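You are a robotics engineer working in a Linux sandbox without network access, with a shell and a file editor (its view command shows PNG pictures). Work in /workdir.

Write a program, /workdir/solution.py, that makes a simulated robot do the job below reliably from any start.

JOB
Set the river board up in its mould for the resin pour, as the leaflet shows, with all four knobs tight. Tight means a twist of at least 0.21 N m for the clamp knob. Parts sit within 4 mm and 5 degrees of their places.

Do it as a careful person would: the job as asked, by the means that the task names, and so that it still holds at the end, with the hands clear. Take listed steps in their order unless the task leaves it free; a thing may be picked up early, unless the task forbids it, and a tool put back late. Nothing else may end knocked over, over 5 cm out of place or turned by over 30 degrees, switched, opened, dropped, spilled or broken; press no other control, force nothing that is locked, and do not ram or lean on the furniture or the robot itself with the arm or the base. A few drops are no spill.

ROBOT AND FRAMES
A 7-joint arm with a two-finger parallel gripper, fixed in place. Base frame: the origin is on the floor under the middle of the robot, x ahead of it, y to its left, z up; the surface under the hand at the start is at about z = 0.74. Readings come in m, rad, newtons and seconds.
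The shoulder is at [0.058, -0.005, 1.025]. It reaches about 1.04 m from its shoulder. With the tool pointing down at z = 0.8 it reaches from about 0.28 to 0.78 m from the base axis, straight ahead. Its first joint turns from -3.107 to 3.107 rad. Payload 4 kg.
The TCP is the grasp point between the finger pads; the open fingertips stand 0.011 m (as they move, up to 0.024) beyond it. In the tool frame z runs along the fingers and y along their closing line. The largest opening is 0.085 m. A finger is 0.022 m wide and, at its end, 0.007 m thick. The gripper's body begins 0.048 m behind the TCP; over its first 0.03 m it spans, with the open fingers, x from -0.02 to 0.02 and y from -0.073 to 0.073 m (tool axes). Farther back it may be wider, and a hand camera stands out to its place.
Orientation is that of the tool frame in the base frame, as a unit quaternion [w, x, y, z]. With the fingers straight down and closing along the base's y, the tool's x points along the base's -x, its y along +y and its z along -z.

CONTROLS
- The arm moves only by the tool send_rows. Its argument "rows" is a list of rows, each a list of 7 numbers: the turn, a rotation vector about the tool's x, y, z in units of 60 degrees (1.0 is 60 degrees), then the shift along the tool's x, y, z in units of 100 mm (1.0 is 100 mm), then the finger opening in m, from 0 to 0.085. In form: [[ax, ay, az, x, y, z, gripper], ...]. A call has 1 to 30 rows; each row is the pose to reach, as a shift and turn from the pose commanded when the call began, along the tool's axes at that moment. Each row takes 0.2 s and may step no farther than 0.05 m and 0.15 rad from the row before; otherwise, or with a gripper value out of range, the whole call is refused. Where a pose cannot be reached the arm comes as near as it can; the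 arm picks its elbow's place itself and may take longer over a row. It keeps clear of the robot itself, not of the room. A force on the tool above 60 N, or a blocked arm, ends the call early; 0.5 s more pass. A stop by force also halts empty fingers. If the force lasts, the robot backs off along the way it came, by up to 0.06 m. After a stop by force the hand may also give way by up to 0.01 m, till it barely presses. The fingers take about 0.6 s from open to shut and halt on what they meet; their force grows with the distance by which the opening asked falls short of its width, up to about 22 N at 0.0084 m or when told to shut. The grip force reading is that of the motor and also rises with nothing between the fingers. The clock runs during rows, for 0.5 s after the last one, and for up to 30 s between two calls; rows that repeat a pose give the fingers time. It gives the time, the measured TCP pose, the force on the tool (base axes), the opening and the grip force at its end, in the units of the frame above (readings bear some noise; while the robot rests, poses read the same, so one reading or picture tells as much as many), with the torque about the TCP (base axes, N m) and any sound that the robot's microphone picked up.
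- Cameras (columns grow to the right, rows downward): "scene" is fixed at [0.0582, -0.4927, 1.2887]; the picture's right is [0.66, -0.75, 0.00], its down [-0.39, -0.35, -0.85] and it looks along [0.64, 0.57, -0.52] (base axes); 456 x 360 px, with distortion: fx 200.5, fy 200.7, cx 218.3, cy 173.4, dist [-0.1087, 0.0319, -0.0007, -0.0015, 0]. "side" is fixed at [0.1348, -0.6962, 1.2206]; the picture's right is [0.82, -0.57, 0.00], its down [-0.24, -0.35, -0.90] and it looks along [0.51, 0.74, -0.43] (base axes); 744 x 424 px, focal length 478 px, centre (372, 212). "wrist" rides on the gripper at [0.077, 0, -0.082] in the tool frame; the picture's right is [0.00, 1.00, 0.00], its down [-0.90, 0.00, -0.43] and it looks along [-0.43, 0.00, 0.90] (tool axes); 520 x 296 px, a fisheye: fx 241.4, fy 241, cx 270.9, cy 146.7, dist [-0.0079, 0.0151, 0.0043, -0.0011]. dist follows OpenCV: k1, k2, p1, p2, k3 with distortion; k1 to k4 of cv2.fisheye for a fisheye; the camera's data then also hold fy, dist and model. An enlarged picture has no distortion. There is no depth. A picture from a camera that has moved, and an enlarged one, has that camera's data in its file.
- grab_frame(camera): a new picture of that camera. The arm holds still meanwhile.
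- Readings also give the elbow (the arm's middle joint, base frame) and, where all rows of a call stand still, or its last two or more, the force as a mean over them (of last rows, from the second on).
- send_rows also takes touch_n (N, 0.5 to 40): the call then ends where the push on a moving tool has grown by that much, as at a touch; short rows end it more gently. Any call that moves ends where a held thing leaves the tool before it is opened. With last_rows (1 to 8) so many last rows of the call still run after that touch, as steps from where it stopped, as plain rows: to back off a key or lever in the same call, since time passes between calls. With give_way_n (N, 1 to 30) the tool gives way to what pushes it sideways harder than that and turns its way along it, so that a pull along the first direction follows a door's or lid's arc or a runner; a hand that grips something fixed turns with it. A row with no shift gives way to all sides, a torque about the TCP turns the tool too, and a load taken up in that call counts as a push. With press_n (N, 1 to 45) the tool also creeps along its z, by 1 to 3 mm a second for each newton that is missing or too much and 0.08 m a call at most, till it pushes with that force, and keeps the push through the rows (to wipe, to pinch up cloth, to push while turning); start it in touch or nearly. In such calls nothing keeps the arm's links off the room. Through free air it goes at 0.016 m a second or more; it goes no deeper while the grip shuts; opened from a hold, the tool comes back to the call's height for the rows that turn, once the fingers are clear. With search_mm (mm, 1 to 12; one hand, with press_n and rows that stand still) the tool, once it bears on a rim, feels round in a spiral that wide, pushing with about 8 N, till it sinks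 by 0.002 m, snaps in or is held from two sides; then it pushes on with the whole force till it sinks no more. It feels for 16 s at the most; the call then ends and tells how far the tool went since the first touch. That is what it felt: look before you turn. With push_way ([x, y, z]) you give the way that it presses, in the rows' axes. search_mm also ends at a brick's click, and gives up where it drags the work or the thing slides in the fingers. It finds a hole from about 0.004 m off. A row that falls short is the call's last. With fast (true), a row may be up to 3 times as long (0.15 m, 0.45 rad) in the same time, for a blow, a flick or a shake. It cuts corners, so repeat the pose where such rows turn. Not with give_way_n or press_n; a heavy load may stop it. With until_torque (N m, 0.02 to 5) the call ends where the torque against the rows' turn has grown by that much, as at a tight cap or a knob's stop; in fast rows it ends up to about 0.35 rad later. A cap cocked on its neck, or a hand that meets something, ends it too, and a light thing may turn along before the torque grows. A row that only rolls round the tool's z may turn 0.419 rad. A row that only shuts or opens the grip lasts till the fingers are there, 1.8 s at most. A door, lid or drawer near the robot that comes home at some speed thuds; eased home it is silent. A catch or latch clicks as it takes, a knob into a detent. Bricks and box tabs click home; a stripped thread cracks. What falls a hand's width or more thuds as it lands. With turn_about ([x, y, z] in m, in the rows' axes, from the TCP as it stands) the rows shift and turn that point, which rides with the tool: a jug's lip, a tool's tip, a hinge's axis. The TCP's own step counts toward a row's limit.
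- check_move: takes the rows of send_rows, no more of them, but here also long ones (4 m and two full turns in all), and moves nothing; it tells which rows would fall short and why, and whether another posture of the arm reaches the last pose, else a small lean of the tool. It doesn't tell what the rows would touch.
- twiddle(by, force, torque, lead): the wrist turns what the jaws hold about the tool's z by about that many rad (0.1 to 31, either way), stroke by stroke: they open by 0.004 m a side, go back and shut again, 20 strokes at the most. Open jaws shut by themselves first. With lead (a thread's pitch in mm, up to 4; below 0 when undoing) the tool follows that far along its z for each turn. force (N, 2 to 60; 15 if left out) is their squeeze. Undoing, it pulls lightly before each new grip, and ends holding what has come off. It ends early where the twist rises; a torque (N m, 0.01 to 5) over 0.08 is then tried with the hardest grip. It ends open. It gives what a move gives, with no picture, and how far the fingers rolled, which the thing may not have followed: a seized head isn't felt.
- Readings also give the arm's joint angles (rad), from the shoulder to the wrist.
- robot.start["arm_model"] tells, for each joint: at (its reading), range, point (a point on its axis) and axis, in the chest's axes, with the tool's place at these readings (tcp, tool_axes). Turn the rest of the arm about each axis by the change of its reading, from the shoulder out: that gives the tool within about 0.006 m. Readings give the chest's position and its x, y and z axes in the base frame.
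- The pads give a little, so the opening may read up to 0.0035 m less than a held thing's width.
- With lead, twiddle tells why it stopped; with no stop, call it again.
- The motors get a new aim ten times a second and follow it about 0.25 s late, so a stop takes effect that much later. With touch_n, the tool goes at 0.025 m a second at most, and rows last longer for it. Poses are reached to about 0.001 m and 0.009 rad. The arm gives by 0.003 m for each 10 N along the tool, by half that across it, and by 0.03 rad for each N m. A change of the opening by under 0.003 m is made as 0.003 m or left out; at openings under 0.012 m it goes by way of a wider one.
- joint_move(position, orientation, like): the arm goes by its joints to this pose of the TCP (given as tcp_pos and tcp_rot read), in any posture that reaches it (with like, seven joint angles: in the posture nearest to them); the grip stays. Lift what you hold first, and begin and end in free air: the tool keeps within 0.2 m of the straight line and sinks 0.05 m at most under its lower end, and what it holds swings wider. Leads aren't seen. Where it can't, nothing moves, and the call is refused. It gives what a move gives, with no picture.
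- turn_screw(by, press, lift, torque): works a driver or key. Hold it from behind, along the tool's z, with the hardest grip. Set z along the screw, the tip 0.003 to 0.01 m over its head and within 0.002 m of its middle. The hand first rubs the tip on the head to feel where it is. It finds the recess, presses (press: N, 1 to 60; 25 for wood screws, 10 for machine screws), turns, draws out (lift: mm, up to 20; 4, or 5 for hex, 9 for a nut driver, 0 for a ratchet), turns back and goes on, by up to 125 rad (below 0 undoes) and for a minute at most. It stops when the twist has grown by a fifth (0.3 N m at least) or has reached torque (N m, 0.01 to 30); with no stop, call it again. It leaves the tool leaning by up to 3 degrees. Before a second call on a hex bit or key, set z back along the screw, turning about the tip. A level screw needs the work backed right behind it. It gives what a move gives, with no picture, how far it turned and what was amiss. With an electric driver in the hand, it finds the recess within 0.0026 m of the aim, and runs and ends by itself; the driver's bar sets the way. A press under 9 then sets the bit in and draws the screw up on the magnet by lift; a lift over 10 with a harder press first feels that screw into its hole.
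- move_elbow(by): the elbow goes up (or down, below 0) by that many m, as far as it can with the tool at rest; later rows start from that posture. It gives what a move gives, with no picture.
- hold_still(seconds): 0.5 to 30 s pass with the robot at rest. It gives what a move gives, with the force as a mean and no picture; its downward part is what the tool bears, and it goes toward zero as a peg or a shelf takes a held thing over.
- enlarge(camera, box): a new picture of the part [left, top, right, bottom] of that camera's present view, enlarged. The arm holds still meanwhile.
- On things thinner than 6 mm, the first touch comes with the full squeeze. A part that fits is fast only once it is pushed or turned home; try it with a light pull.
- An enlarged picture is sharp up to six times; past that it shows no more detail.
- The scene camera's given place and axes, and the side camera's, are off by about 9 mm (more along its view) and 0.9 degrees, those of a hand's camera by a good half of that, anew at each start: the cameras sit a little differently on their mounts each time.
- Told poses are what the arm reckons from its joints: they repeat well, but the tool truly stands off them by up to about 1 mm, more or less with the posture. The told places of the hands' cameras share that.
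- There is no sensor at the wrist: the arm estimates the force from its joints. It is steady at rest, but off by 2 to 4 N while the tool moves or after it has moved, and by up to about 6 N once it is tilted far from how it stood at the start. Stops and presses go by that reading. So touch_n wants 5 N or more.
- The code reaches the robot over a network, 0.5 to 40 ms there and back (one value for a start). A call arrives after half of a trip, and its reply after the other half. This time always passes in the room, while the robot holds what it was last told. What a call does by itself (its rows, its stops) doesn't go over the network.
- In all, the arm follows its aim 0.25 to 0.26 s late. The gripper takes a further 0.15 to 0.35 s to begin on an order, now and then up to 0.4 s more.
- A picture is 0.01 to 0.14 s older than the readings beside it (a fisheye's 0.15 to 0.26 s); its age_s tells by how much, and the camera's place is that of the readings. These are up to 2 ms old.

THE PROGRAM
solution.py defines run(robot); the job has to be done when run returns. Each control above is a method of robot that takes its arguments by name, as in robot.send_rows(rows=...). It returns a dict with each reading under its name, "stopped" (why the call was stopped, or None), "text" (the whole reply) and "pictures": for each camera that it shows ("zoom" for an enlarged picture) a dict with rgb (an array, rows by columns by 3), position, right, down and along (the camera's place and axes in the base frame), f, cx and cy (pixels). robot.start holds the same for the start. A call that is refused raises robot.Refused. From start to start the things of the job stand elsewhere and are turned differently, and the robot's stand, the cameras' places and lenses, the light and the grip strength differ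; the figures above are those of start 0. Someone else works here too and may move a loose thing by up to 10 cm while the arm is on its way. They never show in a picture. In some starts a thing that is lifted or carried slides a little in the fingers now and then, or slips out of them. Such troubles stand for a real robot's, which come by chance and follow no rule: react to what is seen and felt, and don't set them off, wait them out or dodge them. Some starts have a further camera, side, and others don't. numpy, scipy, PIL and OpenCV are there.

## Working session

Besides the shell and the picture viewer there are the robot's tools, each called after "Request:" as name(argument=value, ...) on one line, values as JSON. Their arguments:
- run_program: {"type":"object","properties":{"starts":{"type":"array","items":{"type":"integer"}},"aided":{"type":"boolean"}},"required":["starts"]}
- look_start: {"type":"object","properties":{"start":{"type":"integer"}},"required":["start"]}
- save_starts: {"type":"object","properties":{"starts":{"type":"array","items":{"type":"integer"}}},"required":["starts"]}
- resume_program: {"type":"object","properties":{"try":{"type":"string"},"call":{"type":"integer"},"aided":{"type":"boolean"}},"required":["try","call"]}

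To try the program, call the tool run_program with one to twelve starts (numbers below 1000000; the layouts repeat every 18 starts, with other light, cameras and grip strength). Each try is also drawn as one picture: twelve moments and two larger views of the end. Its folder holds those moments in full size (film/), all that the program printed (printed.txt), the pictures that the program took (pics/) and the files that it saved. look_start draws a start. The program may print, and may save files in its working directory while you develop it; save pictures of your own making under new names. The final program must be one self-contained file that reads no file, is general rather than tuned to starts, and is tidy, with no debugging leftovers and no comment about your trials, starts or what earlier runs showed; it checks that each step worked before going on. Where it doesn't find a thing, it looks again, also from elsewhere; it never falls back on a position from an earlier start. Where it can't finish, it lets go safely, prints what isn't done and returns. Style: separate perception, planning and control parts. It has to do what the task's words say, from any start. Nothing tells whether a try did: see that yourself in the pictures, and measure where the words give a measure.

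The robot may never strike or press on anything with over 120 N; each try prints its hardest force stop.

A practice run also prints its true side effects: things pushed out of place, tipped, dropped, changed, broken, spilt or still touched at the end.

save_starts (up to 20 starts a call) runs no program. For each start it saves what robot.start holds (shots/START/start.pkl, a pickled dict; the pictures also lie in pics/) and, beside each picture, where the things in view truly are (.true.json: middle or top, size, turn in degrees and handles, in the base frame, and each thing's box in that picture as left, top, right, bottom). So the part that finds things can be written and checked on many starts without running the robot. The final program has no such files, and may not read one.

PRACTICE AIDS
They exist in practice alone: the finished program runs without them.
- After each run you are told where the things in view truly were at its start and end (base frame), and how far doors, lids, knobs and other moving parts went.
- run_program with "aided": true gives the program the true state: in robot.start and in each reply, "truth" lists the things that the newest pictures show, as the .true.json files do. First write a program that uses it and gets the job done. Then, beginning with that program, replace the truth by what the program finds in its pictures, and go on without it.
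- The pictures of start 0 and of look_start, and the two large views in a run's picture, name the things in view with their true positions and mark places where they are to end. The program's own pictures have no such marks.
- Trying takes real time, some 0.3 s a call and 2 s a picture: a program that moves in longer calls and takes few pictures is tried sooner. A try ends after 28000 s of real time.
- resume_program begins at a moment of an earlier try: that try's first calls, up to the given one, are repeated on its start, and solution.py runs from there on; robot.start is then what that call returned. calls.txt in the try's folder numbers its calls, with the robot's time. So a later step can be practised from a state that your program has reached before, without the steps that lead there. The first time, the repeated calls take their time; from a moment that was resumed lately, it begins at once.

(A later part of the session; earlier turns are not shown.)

```bash
cd /workdir && cat src/3_vision.py src/4_sight.py
```

```text
# ======================================================================================
# Perception
# ======================================================================================

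# The middle and the spread of log(red / green), log(blue / green) and log(brightness).
COLOURS = {
    "white": ((0.0, -0.02, 5.40), (0.09, 0.09, 0.45)),
    "grey": ((-0.01, 0.02, 4.75), (0.07, 0.08, 0.45)),
    "steel": ((0.0, 0.01, 5.00), (0.08, 0.09, 0.80)),
    "black": ((0.0, 0.0, 3.80), (0.11, 0.11, 0.65)),
    "blue": ((-0.38, 0.33, 4.40), (0.21, 0.17, 0.90)),
    "dark": ((0.22, -0.14, 4.20), (0.13, 0.10, 0.65)),
    "pale": ((0.21, -0.36, 4.95), (0.10, 0.14, 0.65)),
    "red": ((0.60, -0.12, 4.35), (0.23, 0.14, 0.80)),
    "yellow": ((0.23, -1.05, 4.75), (0.15, 0.33, 0.70)),
    "any": ((0, 0, 0), (99, 99, 99)),
}


def colour_features(rgb):
    logs = np.log(rgb + 8)
    return np.stack([logs[..., 0] - logs[..., 1], logs[..., 2] - logs[..., 1], np.log(rgb.mean(-1) + 8)], -1)


def likeness(rgb, colour):
    """How well pixels match a colour, from 0 to 1."""
    middle, width = np.array(COLOURS[colour], np.float32)
    return 1 / (1 + ((((colour_features(rgb) - middle) / width) ** 2).sum(-1) / 2) ** 2)


def white_balance(pictures):
    """The gains that make the nearly grey pixels of the pictures grey."""
    pixels = np.vstack([picture["rgb"][::6, ::6].reshape(-1, 3) for picture in pictures]).astype(float)
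    tints = colour_features(pixels[(pixels.min(1) > 50) & (pixels.max(1) < 245)])[:, :2]
    cast = np.zeros(2)
    for _ in range(6):
        cast = np.average(tints, 0, np.exp(-((tints - cast) ** 2).sum(1) / (2 * 0.07 ** 2)))
    gains = np.exp([-cast[0], 0, -cast[1]])
    return gains / gains.mean()


class View:
    """An undistorted picture of the hand camera, with the tool's pose and opening at that time."""

    def __init__(self, picture, opening, gains):
        told = frame_of([picture[name] for name in ("right", "down", "along")], picture["position"])
        self.tool = told @ inverse(TOLD_MOUNT)
        self.opening = opening
        self.focal = picture["f"]
        self.centre = np.array([picture["cx"], picture["cy"]]) - 0.5
        self.image = cv2.GaussianBlur((picture["rgb"] * gains).astype(np.float32), (0, 0), 0.7)
        self.extent = np.array(self.image.shape[1::-1])
        self.slopes = [cv2.Scharr(self.image, cv2.CV_32F, *order) / 32 for order in ((1, 0), (0, 1))]
        self.light = cv2.GaussianBlur(self.image.mean(2), (0, 0), 2) + 20

    def project(self, points):
        """Pixels of points that are given in the camera's frame."""
        return points[..., :2] / np.maximum(points[..., 2:], 0.01) * self.focal + self.centre

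    def shows(self, points, border=3):
        pixels = self.project(points)
        return (points[..., 2] > 0.02) & ((pixels > border) & (pixels < self.extent - 1 - border)).all(-1)

    def edges_across(self, pixels, normals, span, colour, coloured, count=4):
        """The clearest edges along each normal: their offsets in pixels and their weights (0 to 1).
        Where coloured is set, an edge should have the colour on the side that its normal points to."""
        steps = np.arange(-np.ceil(span) - 1, np.ceil(span) + 1.25, 0.5)
        track = pixels[:, None] + steps[:, None] * normals[:, None]
        right, down = (sample(slope, track) for slope in self.slopes)
        nx, ny = normals.T[:, :, None, None]
        across = np.linalg.norm(right * nx + down * ny, axis=2)
        along = np.linalg.norm(right * ny - down * nx, axis=2)
        before, here, after = across[:, :-2], across[:, 1:-1], across[:, 2:]
        contrast = np.maximum(across - 0.7 * along, 0)[:, 1:-1] / sample(self.light, track)[:, 1:-1]
        inner = likeness(sample(self.image, track[:, 1:-1] + 2.5 * normals[:, None]), colour)
        weights = clarity(contrast) * ((here > before) & (here >= after))
        weights *= np.where(coloured[:, None], np.minimum(0.3 + 1.5 * inner, 1), 1)
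        offsets = steps[1:-1] + 0.25 * (after - before) / np.maximum(2 * here - before - after, 1e-6)
        best = np.argsort(-weights, axis=1)[:, :count]
        return np.take_along_axis(np.clip(offsets, -99, 99), best, 1), np.take_along_axis(weights, best, 1)


def sample(image, pixels):
    return cv2.remap(image, pixels.astype(np.float32), None, cv2.INTER_LINEAR, borderMode=cv2.BORDER_REPLICATE)


def clarity(contrast):
    return contrast ** 2 / (contrast ** 2 + 0.05 ** 2)


def in_sight(view, points, hiders):
    """Which points (camera frame) lie in the picture and behind none of the hiders."""
    seen = view.shows(points)
    for hider in hiders:
        if seen.any():
            seen[seen] = ~hider.blocks(np.zeros(3), points[seen])
    return seen


class Outline:
    """The edges of a body (camera frame) that a view should show, and the edges found near them."""

    def __init__(self, view, body, hiders, span):
        shape = body.shape
        facing = np.einsum("nij,nj->ni", shape.edge_faces, inverse(body.pose)[:3, 3] - shape.edge_points) > 0
        rim = facing[:, 0] != facing[:, 1]
        drawn = np.flatnonzero(rim | (shape.is_sharp & facing.any(1)))
        own = in_sight(view, carry(body.pose, shape.edge_points[drawn]), [body])
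        outside = ~view.shows(carry(body.pose, shape.edge_points[drawn]))
        chosen = drawn[own][in_sight(view, carry(body.pose, shape.edge_points[drawn[own]]), hiders)]
        self.view, self.points = view, shape.edge_points[chosen]
        self.is_end = (np.abs(shape.edge_ways[chosen, 0]) < 0.7) | shape.is_mark[chosen]
        self.share = len(chosen) / max(own.sum() + outside.sum(), 1)
        self.pixels = self.pixels_at(body.pose)
        way = view.project(carry(body.pose, self.points + 0.1 * MM * shape.edge_ways[chosen])) - self.pixels
        inward = self.points - 0.1 * MM * shape.edge_faces[chosen].sum(1)
        self.normals = unit(way[:, ::-1] * (1, -1))
        self.normals[((view.project(carry(body.pose, inward)) - self.pixels) * self.normals).sum(1) < 0] *= -1
        # An edge counts by its length in the picture; a crease between two lit faces counts half.
        scale = view.focal / np.maximum(carry(body.pose, self.points)[:, 2], 0.02)
        self.worth = np.minimum(np.linalg.norm(way, axis=1) / (0.1 * MM * scale), 1)
        self.worth *= np.where(rim[chosen] | shape.is_mark[chosen], 1, 0.5)
        self.slack = np.hypot(0.7, 0.25 * MM * scale)
        self.offsets = self.weights = np.zeros((0, 4))
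        if len(chosen):
            self.offsets, self.weights = view.edges_across(self.pixels, self.normals, span,
                                                           shape.colour, ~shape.is_mark[chosen])

    def pixels_at(self, frame):
        return self.view.project(carry(frame, self.points))

    def travel(self, frame):
        """How far each edge moves across itself when the body goes to that pose."""
        return ((self.pixels_at(frame) - self.pixels) * self.normals).sum(1)

    def score(self):
        """How much of the outline lies on edges of the picture; a long thing's ends must do so too."""
        hits = (self.weights * np.exp(-0.5 * (self.offsets / self.slack[:, None]) ** 2)).max(1, initial=0)
        overall = hits @ self.worth / (self.worth.sum() + 2)
        ends = (hits @ (self.worth * self.is_end) + 3 * overall) / (self.worth @ self.is_end + 3)
        return np.sqrt(overall * ends)


def match_edges(sightings, poses_for, doubt, span):
    """Finds the parameters that lay the shapes' outlines on the edges of the pictures.

    sightings: (view, shape, hiders) for each outline, the hiders in the camera's frame.
    poses_for: gives the shapes' poses in the camera's frame for a vector of parameters.
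    doubt: how far each parameter may be from zero. span: how far to look, in pixels.
    Returns the parameters and the outlines that they give."""
    doubt = np.asarray(doubt, float)
    size, noise = len(doubt), np.random.default_rng(0)

    def outlines_at(guess, reach):
        return [Outline(view, Body(shape, frame), hiders, reach)
                for (view, shape, hiders), frame in zip(sightings, poses_for(guess * doubt))]

    guess = np.zeros(size)
    for reach, tries in ((span, 32), (max(span / 3, 2.5), 8), (2, 1)):
        outlines = outlines_at(guess, reach)
        offsets, weights, worth, slack = (np.concatenate([getattr(outline, name) for outline in outlines])
                                          for name in ("offsets", "weights", "worth", "slack"))
        if len(worth) < 8:
            break
        slopes = np.column_stack([
            np.concatenate([outline.travel(frame) for outline, frame in zip(outlines, poses_for(near * doubt))])
            for near in guess + 0.01 * np.eye(size)]) / 0.01
        worth = worth * min(1, 30 * len(outlines) / worth.sum())
        scatter = np.linalg.inv(np.eye(size) + slopes.T @ slopes * 4 * size / (len(worth) * reach ** 2))
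        steps = noise.multivariate_normal(np.zeros(size), scatter, tries)
        steps[0] = 0
        for blur in np.geomspace(max(reach / 3, 1), 0.8, 6).tolist() + [0.8] * 3:
            miss = offsets - (steps @ slopes.T)[..., None]
            belief = weights * np.exp(-0.5 * (miss / np.maximum(blur, 0.7 * slack)[:, None]) ** 2)
            belief *= (worth / (belief.sum(2) + 0.2) / (0.6 * blur) ** 2)[..., None]
            stiffness = (slopes.T * belief.sum(2)[:, None]) @ slopes + np.eye(size)
            pull = (belief * miss).sum(2) @ slopes - guess - steps
            steps += np.linalg.solve(stiffness, pull[..., None])[..., 0]
        miss = offsets - (steps @ slopes.T)[..., None]
        merit = (weights * np.exp(-0.5 * (miss / slack[:, None]) ** 2)).max(2) @ worth
        guess = guess + steps[np.argmax(merit - 0.25 * ((guess + steps) ** 2).sum(1))]
    return guess * doubt, outlines_at(guess, 2)


PLAUSIBLE, DOUBTFUL, GOOD = 0.35, 0.45, 0.6      # qualities of a match
TABLE_HEIGHT = 0.74
WORK_AREA = ((0.12, -0.65), (0.98, 0.92))


@dataclass(eq=False)
class Thing(Body):
    """A body of some kind, with the quality (0 to 1) of the match that gave its pose."""
    kind: Kind
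    quality: float = 0
    seen: float = 0              # how much of its outline the views showed

    def overlaps(self, other, depth=4 * MM):
        if np.linalg.norm(self.position - other.position) > self.shape.radius + other.shape.radius:
            return False
        middles = carry(self.pose, self.shape.face_points - depth * self.shape.face_normals)
        return (other.distance(middles, 0) < 0).mean() > 0.1


def distinct(found, others):
    """The plausible finds that overlap neither a better one nor one of the others, best first."""
    chosen = []
    for thing in sorted(found, key=lambda thing: -thing.quality):
        if thing.quality > PLAUSIBLE and not any(thing.overlaps(other) for other in others + chosen):
            chosen.append(thing)
    return chosen


def resting(kind, up, support):
    """The pose at x = y = 0 of a thing that lies on a level support with that direction up."""
    frame = align(up, Z)
    frame[2, 3] = support - carry(frame, kind.shape.corners)[:, 2].min()
    return frame


class Plan:
    """How a resting thing looks from straight above, at the height that holds most of its outline."""

    def __init__(self, kind, up):
        shape, frame = kind.shape, resting(kind, up, 0)
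        facing = shape.edge_faces @ up > 0.02
        drawn = (facing[:, 0] != facing[:, 1]) | (shape.is_mark & facing[:, 0])
        points, ways = carry(frame, shape.edge_points[drawn]), shape.edge_ways[drawn] @ frame[:3, :3].T
        heights = np.sort(points[:, 2])
        crowd = (np.abs(heights - heights[:, None]) < 4 * MM).sum(1)
        self.level = heights[np.argmax(crowd > 0.9 * crowd.max())]
        near = (np.abs(points[:, 2] - self.level) < 16 * MM) & (np.abs(ways[:, 2]) < 0.7)
        self.edges = points[near] @ (1, 1j, 0)
        self.slants = np.exp(2j * np.angle(ways[near] @ (1, 1j, 0)))
        faces = carry(frame, shape.face_points[shape.face_normals @ up > 0.3])
        self.inside = faces[np.abs(faces[:, 2] - self.level) < 16 * MM] @ (1, 1j, 0)
        around = np.concatenate([self.edges + side * 6 * MM * np.sqrt(-self.slants) for side in (1, -1)])
        self.outside = around[np.abs(around[:, None] - faces @ (1, 1j, 0)).min(1) > 5.5 * MM]
        self.cell = max(2 * MM, shape.radius / 55)
        repeats = any(np.allclose(turn[:3, :3] @ up, up) and np.trace(turn) < 0.01 for turn in kind.same)
        span = np.pi if repeats or kind is LONG_WALL else 2 * np.pi
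        count = 1 if kind.is_round and abs(up[2]) > 0.9 else int(span * shape.radius / (2 * self.cell)) + 1
        self.yaws = np.arange(count) * span / count

    def spectra(self, yaw, size):
        """The Fourier transforms of its edge and colour masks when it is turned by yaw."""
        masks = np.zeros((3, *size), np.float32)
        slants = self.slants * np.exp(2j * yaw) / len(self.edges)
        for layer, points, values in ((0, self.edges, slants.real), (1, self.edges, slants.imag),
                                      (2, self.inside, 0.8 / len(self.inside)),
                                      (2, self.outside, -0.3 / len(self.outside))):
            cells = -points * np.exp(1j * yaw) / self.cell
            np.add.at(masks[layer], (np.round(cells.real).astype(int), np.round(cells.imag).astype(int)), values)
        return fft.rfft2(masks)


class Sight:
    """Finds things in views and measures their poses in the robot's base frame."""

    def __init__(self, table):
        self.mount = TOLD_MOUNT
        self.table = table
        self.top = np.float32([(0, -1), (1.2, -1), (1.2, 1), (0, 1)])      # the outline of the table's top
        self.plans = {}

    def camera(self, view):
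        return view.tool @ self.mount

    def sighting(self, view, body, others):
        """The view, the body's shape, and what may hide the body, in the camera's frame."""
        back, eye = inverse(self.camera(view)), self.camera(view)[:3, 3]
        way, length = unit(body.position - eye), np.linalg.norm(body.position - eye)
        hiders = [part.moved(inverse(self.mount)) for part in gripper(view.opening)]
        for other in others:
            nearest = eye + way * np.clip((other.position - eye) @ way, 0, length)
            if other is not body and np.linalg.norm(other.position - nearest) < other.shape.radius + body.shape.radius:
                hiders.append(other.moved(back))
        return view, body.shape, hiders

    def outline(self, view, body, others):
        return Outline(view, body.moved(inverse(self.camera(view))), self.sighting(view, body, others)[2], 2)

    def best_views(self, body, views, others, count=1):
        """The views that show the body best."""
        worth = [self.outline(view, body, others).share ** 2 / np.linalg.norm(body.position - self.camera(view)[:3, 3])
                 for view in views]
        return [views[i] for i in np.argsort(worth)[::-1][:count] if worth[i] > 0]
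< truncated lines 289-313 >
...      thing.quality = edges * min(1, 0.3 + 1.4 * colour)
        return thing

    def levels_under(self, body, others):
        """The heights of the table and of the other things' tops beneath a body, the likeliest first."""
        points = np.vstack([body.cloud()[::7], np.tile(body.position, (len(body.shape.cloud) // 7, 1))])
        heights = np.full(len(points), self.table)
        for other in others:
            top = other.position[2] if other.kind is BASE else other.corners()[:, 2].max()
            if other.kind is not LEAFLET:
                over = other.distance(points * (1, 1, 0) + (0, 0, top - MM), 0) < 0
                heights[over] = np.maximum(heights[over], top)
        levels, counts = np.unique(heights.round(3), return_counts=True)
        return levels[np.argsort(-counts)[:2]]

    def settle(self, kind, guess, views, others, off=4 * MM, thorough=False):
        """Fits a thing that lies about near the guess. It counts as level unless a tilt fits clearly better."""
        def best_of(starts, doubt, own_axes=False):
            return max((self.refine(kind, start, views, others, doubt, start[:3, :3] if own_axes else np.eye(3))
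                        for start in starts), key=lambda thing: thing.quality)

        up = max(kind.rests + (X, -X), key=lambda rest: guess[2, :3] @ rest) if kind in KIT else kind.rests[0]
        if kind.is_round and abs(guess[2, 2]) < 0.7:
            up = unit(guess[2, :3] * (1, 1, 0))
        level = align(guess[:3, :3] @ up, Z) @ pose(guess[:3, :3])
        height = resting(kind, up, 0)[2, 3]
        supports = self.levels_under(Body(kind.shape, guess), others) if kind in KIT else [guess[2, 3] - height]
        starts = [shift((*guess[:2, 3], support + height)) @ level @ turn for support in supports
                  for turn in ((np.eye(4), HALF_TURN["z"]) if kind is LONG_WALL else (np.eye(4),))]
        swing = 0.2 if kind.is_round else 1.5 * off / kind.shape.radius
        flat = best_of(starts, (off, off, 0.5 * MM if kind in KIT else off, 0.002, 0.002, swing))
        if kind not in KIT or (len(supports) == 1 and flat.quality > GOOD and not thorough):
            return flat
        starts = [flat.pose, guess]
        if kind.is_round:
            tilts = ((25, 60), (55, 45), (90, 30), (120, 60)) if thorough else ((25, 90),)
            starts += [spin(tilt * DEG * spin(way * DEG * Z)[:3, 0], flat.position)
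                       for tilt, step in tilts for way in range(0, 360, step)]
        elif thorough and flat.quality < GOOD:
            starts += [flat.pose @ spin(roll * DEG * X) for roll in (-25, -12, 12, 25)]
            starts += [shift(0.01 * Z) @ flat.pose @ spin(side * 0.015 / kind.shape.radius * Y) for side in (-1, 1)]
        pitch = 0.2 if kind.is_round else 5 * MM / kind.shape.radius
        tilted = best_of(starts, (off, off, off, 0.2 if kind.is_round else 0.1, pitch, pitch), own_axes=True)
        return tilted if tilted.quality > flat.quality + 0.08 else flat

    def ground_map(self, views, grid, colour):
        """Edge directions and the likeness of a colour at the points of a level grid."""
        total, weight = np.zeros((3, *grid.shape[:2]), np.float32), np.full(grid.shape[:2], 1e-9, np.float32)
        for view in views:
            points = carry(inverse(self.camera(view)), grid).astype(np.float32)
            pixels = view.project(points)
            fingers = np.zeros(view.image.shape[:2], np.float32)
            for part in gripper(view.opening):
                hull = cv2.convexHull(view.project(carry(inverse(self.mount), part.corners())).astype(np.int32))
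                cv2.fillConvexPoly(fingers, hull, 1)
            seen = ndimage.binary_erosion(view.shows(points) & (sample(fingers, pixels) == 0), iterations=2)
            image = sample(view.image, pixels)
            dy, dx = (cv2.Scharr(image, cv2.CV_32F, *order) / 32 for order in ((1, 0), (0, 1)))
            across = np.stack([(dy ** 2 - dx ** 2).sum(2), -2 * (dx * dy).sum(2)])
            power = np.hypot(*across) + 1e-6
            strength = clarity(np.sqrt(power) / (cv2.blur(image.mean(2), (3, 3)) + 20) / 2)
            trust = seen / (points ** 2).sum(2) ** 2
            total += trust * np.concatenate([across / power * strength, likeness(image, colour)[None]])
            weight += trust
        return total / weight

    def find_top(self, views):
        """Takes the largest stretch of wood at the table's height for the table's top."""
        xs, ys = np.arange(0, 1.2, 0.005), np.arange(-1, 1, 0.005)
        grid = np.stack(np.broadcast_arrays(xs[:, None], ys, self.table), -1)
        wood = ndimage.binary_opening(self.ground_map(views, grid, "pale")[2] > 0.3, iterations=2)
        labels, _ = ndimage.label(ndimage.binary_dilation(wood, iterations=10))
        if wood.sum() > 4000:
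            largest = wood & (labels == np.bincount(labels[wood]).argmax())
            self.top = cv2.convexHull(grid[largest][:, :2].astype(np.float32))[:, 0]

    def candidates(self, kind, up, views, area, support, count):
        """The poses within an area (low and high corner) where the thing's plan matches best."""
        plan = self.plans.get((kind, tuple(up))) or self.plans.setdefault((kind, tuple(up)), Plan(kind, up))
        low = np.array(area[0]) - kind.shape.radius
        size = [fft.next_fast_len(int(n), True) for n in (np.array(area[1]) + kind.shape.radius - low) / plan.cell]
        xs, ys = (start + np.arange(n) * plan.cell for start, n in zip(low, size))
        grid = np.stack(np.broadcast_arrays(xs[:, None], ys, support + plan.level), -1)
        ground = fft.rfft2(self.ground_map(views, grid, kind.shape.colour).astype(np.float32))
        best, yaws = np.zeros(size), np.zeros(size)
        for yaw in plan.yaws:
            match = fft.irfft2((ground * plan.spectra(yaw, size)).sum(0), size)
            yaws[match > best] = yaw
            best = np.maximum(best, match)
        peaks = [(i, j) for i, j in np.argwhere((best == ndimage.maximum_filter(best, 9)) & (best > 0.4))
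                 if cv2.pointPolygonTest(self.top, (xs[i], ys[j]), True) > -0.015]
        return [shift((xs[i], ys[j], 0)) @ spin(yaws[i, j] * Z) @ resting(kind, up, support)
                for i, j in sorted(peaks, key=lambda peak: -best[peak])[:count]]

    def search(self, kind, views, area, others, count, supports=(4 * MM,)):
        """Up to count things of a kind, apart from the others, best first."""
        found, chosen = [], []
        for support, up in itertools.product(supports, kind.rests):
            for guess in self.candidates(kind, up, views, area, self.table + support, 2 * kind.count + 3):
                body = Thing(kind.shape, guess, kind)
                known = [thing for thing in others + found if thing.kind in KIT and thing.quality > GOOD]
                seeing = self.best_views(body, views, others, 1 if self.mount is TOLD_MOUNT else 3)
                if seeing and not any(body.overlaps(other) for other in known):
                    found.append(self.settle(kind, guess, seeing, others))
            chosen = distinct(found, others)
            if sum(thing.quality > GOOD for thing in chosen) >= count:
                break
        return chosen[:count]

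    def calibrate(self, base, base_view, finger_view):
        """Measures where the camera sits on the hand, from the fingers and from the level base."""
        pads, backs = gripper(finger_view.opening)[:2], gripper(finger_view.opening)[2:]

        def finger_sightings():
            return [(finger_view, pad.shape, [part.moved(inverse(self.mount)) for part in backs]) for pad in pads]

        def finger_poses(step):
            return [inverse(nudge(self.mount, step)) @ pad.pose for pad in pads]

        def all_poses(step):
            return finger_poses(step[:6]) + [inverse(base_view.tool @ nudge(self.mount, step[:6]))
                                             @ nudge(base.pose, step[6:])]

        for off, span in ((6 * MM, 45), (3 * MM, 12)):
            self.mount = nudge(self.mount, match_edges(finger_sightings(), finger_poses, [off] * 3 + [0.004] * 3, span)[0])
        base = self.refine(BASE, base.pose, [base_view], [], [6 * MM] * 3 + [0.012, 0.012, 0.02])
        base.pose = levelled(base.pose)
        for span in (10, 3):
            doubt = [2 * MM] * 3 + [0.01] * 3 + [4 * MM] * 3 + [1e-6, 1e-6, 0.01]
            step, outlines = match_edges(finger_sightings() + [self.sighting(base_view, base, [])], all_poses, doubt, span)
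            self.mount, base.pose = nudge(self.mount, step[:6]), nudge(base.pose, step[6:])
        self.table = base.corners()[:, 2].min()
        base.quality = min(outline.score() for outline in outlines)
        return base

    def in_hand(self, held, view):
        """Fits a held thing (tool frame), which may have slid or swung between the pads."""
        def fit(slide, swing):
            grip = shift(fingertip(view.opening) * Z - 8 * MM * Z)
            guess = view.tool @ shift(slide) @ grip @ spin(swing * DEG * Y) @ inverse(grip) @ held.pose
            doubt = (3 * MM, 0.7 * MM, 2 * MM, 0.01, 0.04, 0.01)
            return self.refine(held.kind, guess, [view], [], doubt, view.tool[:3, :3])

        best = fit((0, 0, 0), 0)
        if best.quality < GOOD:
            fits = [fit(np.array(slide) * MM, swing) for swing in (0, 7, -7, 15, -15, 25, -25)
                    for slide in ((0, 0, 0), (0, 0, 7), (8, 0, 3), (-8, 0, 3))]
            other = max(fits, key=lambda thing: thing.quality)
            best = other if other.quality > best.quality + 0.05 else best
        return Thing(held.shape, inverse(view.tool) @ best.pose, held.kind, best.quality)


class Scene:
    """What is known of the things on the table."""

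    def __init__(self):
        self.sight = Sight(TABLE_HEIGHT)
        self.base = None
        self.fixtures, self.loose, self.placed = [], [], {}

    def things(self, without=None):
        every = [self.base, *self.fixtures, *self.loose, *self.placed.values()]
        return [thing for thing in every if thing is not None and thing is not without]

    def missing(self, kind):
        return kind.count - sum(thing.kind is kind for thing in self.things())

    def search_fixtures(self, views):
        """Finds the table's top, the base, the leaflet and the trays."""
        self.sight.find_top(views)
        self.fixtures = []
        if self.base is None:
            self.base = next(iter(self.sight.search(BASE, views, WORK_AREA, [], 1, (0,))), None)
        self.fixtures += self.sight.search(LEAFLET, views, WORK_AREA, self.things(), 1)
        trays = [tray for kind in TRAYS for tray in self.sight.search(kind, views, WORK_AREA, self.things(), 2, (0,))]
        self.fixtures += distinct(trays, [])[:2]

    def search_parts(self, views, area=None, kinds=KIT, supports=(4 * MM,)):
        """Finds the parts that aren't accounted for."""
        for kind in kinds:
            if self.missing(kind) > 0:
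                self.loose += self.sight.search(kind, views, area or WORK_AREA, self.things(), self.missing(kind), supports)

    def search_near(self, position, kind, views):
        """Looks for a part that was moved or dropped, also on top of other things."""
        area = (position[:2] - 0.18, position[:2] + 0.18)
        self.search_parts(views, area, [kind], np.array([4, 22, 42, 60]) * MM)

    def review(self, views, wanted=None):
        """Measures the wanted part anew and checks that the other loose parts in view are where they were."""
        gone = []
        for thing in list(self.loose):
            others = self.things(thing)
            outlines = [self.sight.outline(view, thing, others) for view in views]
            best = max(outlines, key=lambda outline: outline.share)
            if thing is wanted or (best.share > 0.5 and best.score() < GOOD):
                found = self.sight.settle(thing.kind, thing.pose, views, others, thorough=thing is wanted)
                thing.pose, thing.quality = found.pose, found.quality
                if thing.quality < DOUBTFUL:
                    self.loose.remove(thing)
                    gone.append(thing)
        for thing in gone:
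            self.search_near(thing.position, thing.kind, views)

    def move_mould(self, frame):
        """Puts the base at a pose, with all that stands on it."""
        move = frame @ inverse(self.base.pose)
        for thing in (self.base, *self.placed.values()):
            thing.pose = move @ thing.pose

    def measure_mould(self, views, hiders=(), off=2 * MM):
        """Measures the base's pose anew. False if the views show that it isn't near where it was."""
        found = self.sight.refine(BASE, self.base.pose, views, [*self.things(self.base), *hiders],
                                  (off, off, 0.3 * MM, 1e-6, 1e-6, 5 * off))
        if found.quality > PLAUSIBLE:
            self.move_mould(found.pose)
        return found.quality > PLAUSIBLE or found.seen < 0.15

    def measure_guides(self, slot, views, hiders=()):
        for guide in self.guides(slot):
            thing = self.placed[guide]
            found = self.sight.refine(thing.kind, thing.pose, views, [*self.things(thing), *hiders],
                                      (0.7 * MM, 0.7 * MM, 0.1 * MM, 1e-6, 1e-6, 0.003))
            if found.quality > PLAUSIBLE:
                thing.pose = found.pose

    def guides(self, slot):
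        """The filled slot that guides each end of a part."""
        options = [other for other in self.placed if other.kind in slot.guides]
        return [min(options, key=lambda other: Body(other.kind.shape, other.pose).distance(end[None], 1)[0])
                for end in ends_of(slot)] if options else []

    def goal(self, slot):
        """Where a part belongs, going by the base and by the parts that guide its ends."""
        goal, guides = self.base.pose @ slot.pose, self.guides(slot)
        if not guides:
            return goal
        first, last = (carry(self.placed[guide].pose @ inverse(guide.pose), end) * (1, 1, 0)
                       for guide, end in zip(guides, ends_of(slot)))
        return pose(align(goal[:3, 0], unit(last - first))[:3, :3] @ goal[:3, :3], (first + last) / 2 + goal[2, 3] * Z)

    def check_slot(self, slot, views, guess=None):
        """Looks for the part at its slot and records whether it sits there."""
        self.placed.pop(slot, None)
        place = self.base.pose @ slot.pose
        found = self.sight.refine(slot.kind, place if guess is None else guess, views, self.things(),
                                  (1.5 * MM, 1.5 * MM, 0.5 * MM, 0.003, 0.003, 0.015))
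        off, turned = apart(found.pose, place)
        if found.quality > PLAUSIBLE and off < 3.3 * MM and turned < 4 * DEG:
            self.placed[slot] = found
        return found


def ends_of(slot):
    return carry(slot.pose, np.outer((-0.5, 0.5), X) * slot.kind.shape.size[0])
```

```bash
cd /workdir && sed -n 100,135p src/4_sight.py; cat src/5_planning.py
```

```text
    def best_views(self, body, views, others, count=1):
        """The views that show the body best."""
        worth = [self.outline(view, body, others).share ** 2 / np.linalg.norm(body.position - self.camera(view)[:3, 3])
                 for view in views]
        return [views[i] for i in np.argsort(worth)[::-1][:count] if worth[i] > 0]

    def colour_match(self, view, thing, hiders):
        shape, body = thing.shape, thing.moved(inverse(self.camera(view)))
        rays = unit(inverse(body.pose)[:3, 3] - shape.face_points)
        points = carry(body.pose, shape.face_points[(rays * shape.face_normals).sum(1) > 0.3])
        points = points[::len(points) // 150 + 1]
        points = points[in_sight(view, points, hiders)]
        if not len(points):
            return 0
        return likeness(sample(view.image, view.project(points)[None])[0], shape.colour).mean()

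    def refine(self, kind, guess, views, others, doubt, axes=np.eye(3)):
        """Fits a thing to the views. doubt: how far off the guess may be, along and about the axes."""
        body = Body(kind.shape, guess)
        sightings = [self.sighting(view, body, others) for view in views]
        backs = [inverse(self.camera(view)) for view in views]
        scale = max(view.focal / np.linalg.norm(carry(back, body.position)) for view, back in zip(views, backs))
        span = np.clip(2 * scale * np.hypot(max(doubt[:3]), 0.5 * max(doubt[3:]) * kind.shape.radius), 3, 40)
        step, outlines = match_edges(sightings, lambda x: [back @ nudge(guess, x, axes) for back in backs], doubt, span)
        thing = Thing(kind.shape, nudge(guess, step, axes), kind)
        shares = np.array([outline.share for outline in outlines])
        thing.seen = shares.sum()
        edges = shares @ [outline.score() for outline in outlines] / max(thing.seen, 0.2)
        colour = self.colour_match(views[shares.argmax()], thing, sightings[shares.argmax()][2])
        thing.quality = edges * min(1, 0.3 + 1.4 * colour)
        return thing

    def levels_under(self, body, others):
        """The heights of the table and of the other things' tops beneath a body, the likeliest first."""
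        points = np.vstack([body.cloud()[::7], np.tile(body.position, (len(body.shape.cloud) // 7, 1))])
        heights = np.full(len(points), self.table)


# ======================================================================================
# Planning
# ======================================================================================

DOWN = HALF_TURN["x"]            # the tool pointing down, with its camera ahead
STANDOFF = 0.05                  # how far the hand stays back from a grasp before and after it


class Kinematics:
    """The arm's postures with the elbow up, which leave the third joint at zero."""

    def __init__(self, start):
        model = start["arm_model"]
        chest = frame_of(start["chest axes"], start["chest position"])
        self.readings, self.limits = np.array(model["at"]), np.array(model["range"])
        self.axes = unit(np.array(model["axis"]) @ chest[:3, :3].T)
        self.points = carry(chest, np.array(model["point"]))
        self.tool = chest @ frame_of(model["tool_axes"], model["tcp"])
        self.shoulder, elbow, wrist = self.points[1::2]
        self.wrist = carry(inverse(self.tool), wrist)
        self.reach = np.linalg.norm(elbow - self.shoulder) + np.linalg.norm(wrist - elbow) - 8 * MM

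    def forward(self, joints):
        """The tool's pose, and each joint's axis and a point on it."""
        frame, axes, points = np.eye(4), np.empty((7, 3)), np.empty((7, 3))
        for i, turn in enumerate(joints - self.readings):
            axes[i], points[i] = frame[:3, :3] @ self.axes[i], carry(frame, self.points[i])
            step = spin(self.axes[i] * turn)
            step[:3, 3] = self.points[i] - step[:3, :3] @ self.points[i]
            frame = frame @ step
        return frame @ self.tool, axes, points

    def stretch(self, tool):
        """The vector from the shoulder to the wrist."""
        return carry(tool, self.wrist) - self.shoulder

    def within_reach(self, tool):
        """The pose, drawn in towards the robot as far as the arm needs."""
        out = self.stretch(tool)
        excess = np.hypot(*out[:2]) - np.sqrt(max(self.reach ** 2 - out[2] ** 2, 0.01))
        return shift(-max(excess, 0) * unit(out * (1, 1, 0))) @ tool

    def solve(self, tool):
        """The joint angles that come nearest to a pose, and by how much they miss it."""
        out, free = self.stretch(tool), [0, 1, 3, 4, 5]
        bend = 2 * np.arccos(min(np.linalg.norm(out) / self.reach, 0.99))
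        lean = np.arccos(unit(out)[2]) - 0.42 * bend
        joints = np.array([np.arctan2(out[1], out[0]), lean, 0, bend, 0, np.pi - lean - bend, 0])
        for _ in range(15):
            frame, axes, points = self.forward(joints)
            miss = np.r_[tool[:3, 3] - frame[:3, 3], 0.3 * (tool[:3, 2] - frame[:3, 2])]
            if np.linalg.norm(miss) < 0.3 * MM:
                break
            rates = np.c_[np.cross(axes, frame[:3, 3] - points), 0.3 * np.cross(axes, frame[:3, 2])][free]
            step = np.linalg.solve(rates @ rates.T + 1e-5 * np.eye(5), rates @ miss)
            joints[free] += step * min(1, 0.5 / np.abs(step).max())
        joints[6] = rotation_vector(inverse(frame) @ tool) @ (axes[6] @ frame[:3, :3])
        return joints, np.linalg.norm(miss)

    def posture(self, tool):
        """The joint angles for a pose, or None where they would come near a limit."""
        if np.linalg.norm(self.stretch(tool)) > self.reach:
            return None
        joints, miss = self.solve(tool)
        room = np.minimum(joints - self.limits[:, 0], self.limits[:, 1] - joints)
        return joints if miss < MM and room.min() > 0.06 and room[6] > 0.3 and joints[5] > 0.25 else None


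class Obstacles:
    """Bodies to keep clear of, on the table's top."""

    def __init__(self, bodies, table):
        self.clouds = [body.cloud() for body in bodies]
        self.lows, self.highs = (np.array([end(cloud, 0) for cloud in self.clouds]) for end in (np.min, np.max))
        self.table = table

    def clearance(self, bodies, frame, enough):
        """How far bodies that ride on a frame stay from the obstacles, up to enough."""
        gap = enough
        for body in bodies:
            body = body.moved(frame)
            corners = body.corners()
            gap = min(gap, corners[:, 2].min() - self.table)
            low, high = corners.min(0) - max(gap, 0), corners.max(0) + max(gap, 0)
            for i in np.flatnonzero(((self.lows < high) & (self.highs > low)).all(1)):
                near = self.clouds[i][((self.clouds[i] > low) & (self.clouds[i] < high)).all(1)]
                gap = body.distance(near, max(gap, 0)).min(initial=gap)
        return gap

    def top_near(self, body, margin):
        """The height of the highest obstacle that a body would pass if it went straight up or down."""
        outline = cv2.minAreaRect(body.corners()[:, :2].astype(np.float32))
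        frame = inverse(spin(outline[2] * DEG * Z, (*outline[0], 0)))
        points = carry(frame, np.vstack(self.clouds))
        return points[(np.abs(points[:, :2]) < np.divide(outline[1], 2) + margin).all(1), 2].max(initial=self.table)


@dataclass(eq=False)
class Grasp:
    """The tool's pose in a held thing's frame, the thing's width there and how deep it sits."""
    tool: np.ndarray
    width: float
    bite: float
    cost: float


@functools.cache
def grasps(kind):
    """All the ways to hold a thing of a kind."""
    found = []
    closings = [turn[:3, 1] for turn in ROUND] if kind.is_round else [Y, -Y, Z, -Z]
    for closing, hold, angle in itertools.product(closings, kind.holds, range(0, 360, 15)):
        way = spin(angle * DEG * closing)[:3, :3] @ (Z if kind.is_round else X)
        frame = frame_of([np.cross(closing, way), closing, way], hold * MM * X)
        points = carry(inverse(frame), kind.shape.cloud)
        for depth in np.array([5, 0, -5]) * MM:
            between = points[(np.abs(points[:, 0]) < 11 * MM) & (points[:, 2] < depth)]
            bite = depth - between[np.abs(between[:, 0]) < 3 * MM, 2].min(initial=depth)
            if 6.5 * MM < bite < 45 * MM:
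                low, high = between[:, 1].min(), between[:, 1].max()
                tool = frame @ shift((0, (low + high) / 2, depth - fingertip(high - low)))
                off_middle = abs(hold) / (10 if kind is KEY and abs(closing[1]) > 0.5 else 50)
                found.append(Grasp(tool, high - low, bite, off_middle + max(0, 18 - bite / MM) * 0.1))
    return found


@dataclass(eq=False)
class Pickup:
    """A grasp with the tool's pose (in the thing's frame) and the opening at which the fingers close."""
    grasp: Grasp
    tool: np.ndarray
    opening: float
    cost: float


@dataclass(eq=False)
class Transfer:
    """A pickup, the pose to bring the thing to, and the opening at which to leave it there."""
    pickup: Pickup
    goal: np.ndarray
    opening: float
    cost: float


def lean_of(tool):
    return np.arccos(np.clip(-tool[2, 2], -1, 1))


def upward(thing):
    """Which of its own axes a thing has up, by the first name that its symmetry allows."""
    if thing.kind.is_round and abs(thing.pose[2, 2]) < 0.7:
        return X
    axes = (Z, X, -X, Y, -Y, -Z)
    up = max(axes, key=lambda axis: thing.pose[2, :3] @ axis)
    return next(axis for axis in axes if any(turn[:3, :3] @ up @ axis > 0.9 for turn in thing.kind.same))


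def next_rests(up):
    """The directions that a quarter turn in the hand should bring up, on the way to z up."""
    return (Z,) if up[2] > 0.9 or abs(up[0]) > 0.9 else (X, -X)


class Planner:
    """Chooses grasps, places, viewpoints and routes among the things of the scene."""

    def __init__(self, start, scene):
        self.arm, self.scene = Kinematics(start), scene
        self.column = Body(COLUMN, shift(self.arm.shoulder))

    def obstacles(self, without=None, extra=()):
        bodies = [thing for thing in self.scene.things() if thing is not without]
        return Obstacles([*bodies, *extra, self.column], self.scene.sight.table)

    def route(self, start, roll, end, bodies, obstacles):
        """Poses that lead from start to end (the last joint now at roll), as low as is safe; or None."""
        first, last = self.arm.solve(start)[0], self.arm.solve(end)[0]
        first[6] += 2 * np.pi * np.round((roll - first[6]) / (2 * np.pi))
        count = int(max(apart(start, end)[0] / 0.02, np.abs(last - first).max() / 0.06)) + 4
        shares = np.linspace(0, 1, count + 1)[1:-1]
        frames = [self.arm.forward(first + share * (last - first))[0] for share in shares]
        for frame, share in zip(frames, shares):
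            frame[2, 3] = start[2, 3] + share * (end[2, 3] - start[2, 3])
        gaps = [max(obstacles.clearance(bodies, frame, 0.02), 0) - 2 * MM for frame in (start, end)]
        needs = [min(0.02, *(gap + 0.1 * apart(frame, other)[0] for gap, other in zip(gaps, (start, end))))
                 for frame in frames]
        for rise, pull in ((0, 0), (2, 0), (4, 0), (7, 0), (10, 0), (5, 8), (10, 8), (15, 0), (15, 10), (25, 15)):
            path = [self.arm.within_reach(shift(bulge * (rise * Z - pull * unit(frame[:3, 3] * (1, 1, 0)))) @ frame)
                    for frame, bulge in zip(frames, 0.01 * np.sqrt(np.sin(np.pi * shares)))]
            if all(obstacles.clearance(bodies, frame, need) >= need for frame, need in zip(path, needs)):
                return path + [end]
        return None

    def viewpoints(self, target, distance, heading, sides, bodies, obstacles):
        """Poses, shifted sideways by each of sides, from which the camera sees a target; or None."""
        out = unit((target - self.arm.shoulder) * (1, 1, 0))
        options = itertools.product((12, 0, 24, 36, -12), (0, 45, -45, 90, -90, 135, -135), (0, 0.05, 0.1))
        for lean, yaw, extra in sorted(options, key=lambda o: abs(o[0] - 10) + abs(o[1] - heading) / 3 + 400 * o[2]):
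            turn = spin(lean * DEG * np.cross(out, Z)) @ spin((np.arctan2(out[1], out[0]) + yaw * DEG) * Z) @ DOWN
            eye = target - (distance + extra) * (turn @ spin(-12 * DEG * Y))[:3, 2]
            tools = [shift(eye) @ turn @ shift(side * Y - TOLD_MOUNT[:3, 3]) for side in sides]
            hidden = any(thing.blocks(eye, target[None])[0] for thing in self.scene.fixtures if thing.kind is LEAFLET)
            if not hidden and all(self.arm.posture(tool) is not None and obstacles.clearance(bodies, tool, 0.02) >= 0.02
                                  for tool in tools):
                return tools
        return None

    def strain(self, tool, rise):
        """How awkward a pose is from which the hand must also rise and back off; None if it can't be had."""
        ends = (shift(rise * Z) @ tool, tool @ shift(-STANDOFF * Z))
        if max(np.linalg.norm(self.arm.stretch(end)) for end in ends) > self.arm.reach:
            return None
        joints = self.arm.posture(tool)
        return None if joints is None else 0.6 * (joints[6] / 2.7) ** 4 + 0.1 * joints[4] ** 2

    @staticmethod
    def room(tool, width, gaps, obstacles):
        """The opening that keeps the hand clearest on its way to or from a grasp, and the cost of a tight fit."""
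        best, opening = 0.7 * MM, None
        for gap in gaps:
            trial = min(width + 2 * gap * MM, MAX_OPENING)
            clear = 5 * MM
            for back in (fingertip(trial) - fingertip(width), 0.015, 0.03, STANDOFF):
                if clear > best:
                    clear = obstacles.clearance(hand(trial), tool @ shift(-back * Z), clear)
            if clear > best + 0.2 * MM:
                best, opening = clear, trial
        return opening, 0.12 * (5 - best / MM) ** 2

    def pickups(self, thing, ups, lean, obstacles):
        """Ways to take a thing that let it be set down with one of ups up and the tool leaning by no
        more than lean. The plainest come first. Out of reach, the hand may come at it askew."""
        options = []
        for grasp in grasps(thing.kind):
            leans = [np.arccos(np.clip(-grasp.tool[:3, 2] @ up, -1, 1)) for up in ups
                     if abs(grasp.tool[:3, 1] @ up) < 0.1]
            if min(leans, default=np.pi) > lean + DEG or abs(thing.pose[2, :3] @ grasp.tool[:3, 1]) > 0.65:
                continue
            middle = shift((fingertip(grasp.width) - grasp.bite / 2) * Z)
            for roll in (0,) if thing.kind.is_round else (0, 10, -10, 20, -20, 30, -30):
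                tool = grasp.tool @ middle @ spin(roll * DEG * X) @ inverse(middle)
                slant = lean_of(thing.pose @ tool)
                if slant < 66 * DEG:
                    options.append((grasp.cost + 3 * min(leans) + slant + slant ** 2 + abs(roll) / 5, grasp, tool))
        for cost, grasp, tool in sorted(options, key=lambda option: option[0]):
            strain = self.strain(thing.pose @ tool, 0.025)
            if strain is not None:
                opening, tight = self.room(thing.pose @ tool, grasp.width, (11, 7, 4.5, 2.5), obstacles)
                if opening:
                    yield Pickup(grasp, tool, opening, cost + strain + tight), cost

    def putdown(self, tool, width, lean, rise, obstacles):
        """The opening at which to let go with the tool at that pose (None if it can't be), and the cost."""
        strain = self.strain(tool, rise) if lean_of(tool) < lean + DEG else None
        if strain is None:
            return None, 0
        opening, tight = self.room(tool, width, (5, 3, 2), obstacles)
        return opening, strain + tight

    def transfer(self, thing, goals, lean, rise):
        """The best way to bring a thing to one of the goals in one grasp, or None."""
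        here, there = self.obstacles(), self.obstacles(thing, [Body(thing.shape, goals[0])])
        known = {}
        ups = [goal[2, :3] for goal in goals]
        best = None
        for pickup, least in itertools.islice(self.pickups(thing, np.unique(np.round(ups, 3), axis=0), lean, here), 40):
            if best and least > best.cost - 0.3:
                break
            for goal in goals:
                tool = goal @ pickup.grasp.tool
                key = tuple(np.round(tool + 1e-6, 3).flat)
                if key not in known:
                    known[key] = self.putdown(tool, pickup.grasp.width, lean, rise, there)
                opening, cost = known[key]
                if opening and (best is None or pickup.cost + cost < best.cost):
                    best = Transfer(pickup, goal, opening, pickup.cost + cost)
        return best

    def free_spots(self, thing, up):
        """Poses with that direction up on flat, free places that the arm reaches well, the best first."""
        frame = resting(thing.kind, up, 0)
        xs, ys = np.meshgrid(np.arange(0.2, 0.8, 0.02), np.arange(-0.7, 0.7, 0.02))
        spots = np.c_[xs.ravel(), ys.ravel(), np.full(xs.size, self.scene.sight.table + 4 * MM)]
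        rim = np.array([cv2.pointPolygonTest(self.scene.sight.top, spot[:2].tolist(), True) for spot in spots])
        edge = np.min([rim - 0.03] + [np.abs(tray.shape.solids[0].outline_distance(carry(inverse(tray.pose), spots)))
                                      for tray in self.scene.fixtures if tray.kind in TRAYS], axis=0)
        others = np.vstack([other.cloud()[::9, :2] for other in self.scene.things()
                            if other is not thing and other.kind not in TRAYS])
        free = spatial.cKDTree(others).query(spots[:, :2])[0]
        size = np.linalg.norm(carry(frame, thing.shape.corners)[:, :2], axis=1).max()
        radius = np.linalg.norm((spots - self.arm.shoulder)[:, :2], axis=1)
        merit = (np.minimum(free - size, 0.09) + 3 * np.minimum(edge - size, 0.015) + np.minimum(rim, 0.12) / 2
                 - 1.5 * (radius - 0.5) ** 2 - 0.05 * np.linalg.norm(spots - thing.position, axis=1))
        merit[(rim < 0.05) | (free < 0.02) | (edge < 0.01)] = -np.inf
        for _ in range(12):
            spot = spots[np.argmax(merit)]
            if merit.max() > -np.inf:
                merit[np.linalg.norm(spots - spot, axis=1) < 0.05] = -np.inf
                for yaw in range(0, 360, 30):
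                    place = shift(spot * (1, 1, 0)) @ spin(yaw * DEG * Z) @ frame
                    levels = self.scene.sight.levels_under(Body(thing.shape, place), self.scene.things(thing))
                    if len(levels) == 1 and levels[0] < self.scene.sight.table + 0.01:
                        yield shift(levels[0] * Z) @ place

    def spare_place(self, thing, tool, width):
        """A free place for a thing that is held with the tool at that pose in its frame, and the opening."""
        up = max((X, -X, Y, -Y, Z, -Z), key=lambda axis: thing.pose[2, :3] @ axis)
        for place in self.free_spots(thing, up):
            there = self.obstacles(extra=[Body(thing.shape, place)])
            opening, cost = self.putdown(place @ tool, width, 61 * DEG, 0.04, there)
            if opening and cost < 1.5:
                return place, opening
        return None

    def staging(self, thing, ups):
        """A way to set a thing down at a free place with one of ups up, from where it can be taken further."""
        for up in ups:
            pickups = [pickup for pickup, _ in itertools.islice(self.pickups(thing, [up], 61 * DEG, self.obstacles()), 8)]
            options = []
            for place in self.free_spots(thing, up) if pickups else ():
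                staged = Thing(thing.shape, place, thing.kind)
                there = self.obstacles(thing, [staged])
                for pickup in sorted(pickups, key=lambda pickup: pickup.cost):
                    opening, cost = self.putdown(place @ pickup.grasp.tool, pickup.grasp.width, 61 * DEG, 0.04, there)
                    if opening:
                        onward = next(self.pickups(staged, next_rests(up), 61 * DEG * (up[2] < 0.9), there), None)
                        if onward:
                            options.append(Transfer(pickup, place, opening, pickup.cost + cost + onward[0].cost))
                        break
                if len(options) > 5:
                    break
            if options:
                return min(options, key=lambda option: option.cost)
        return None
```

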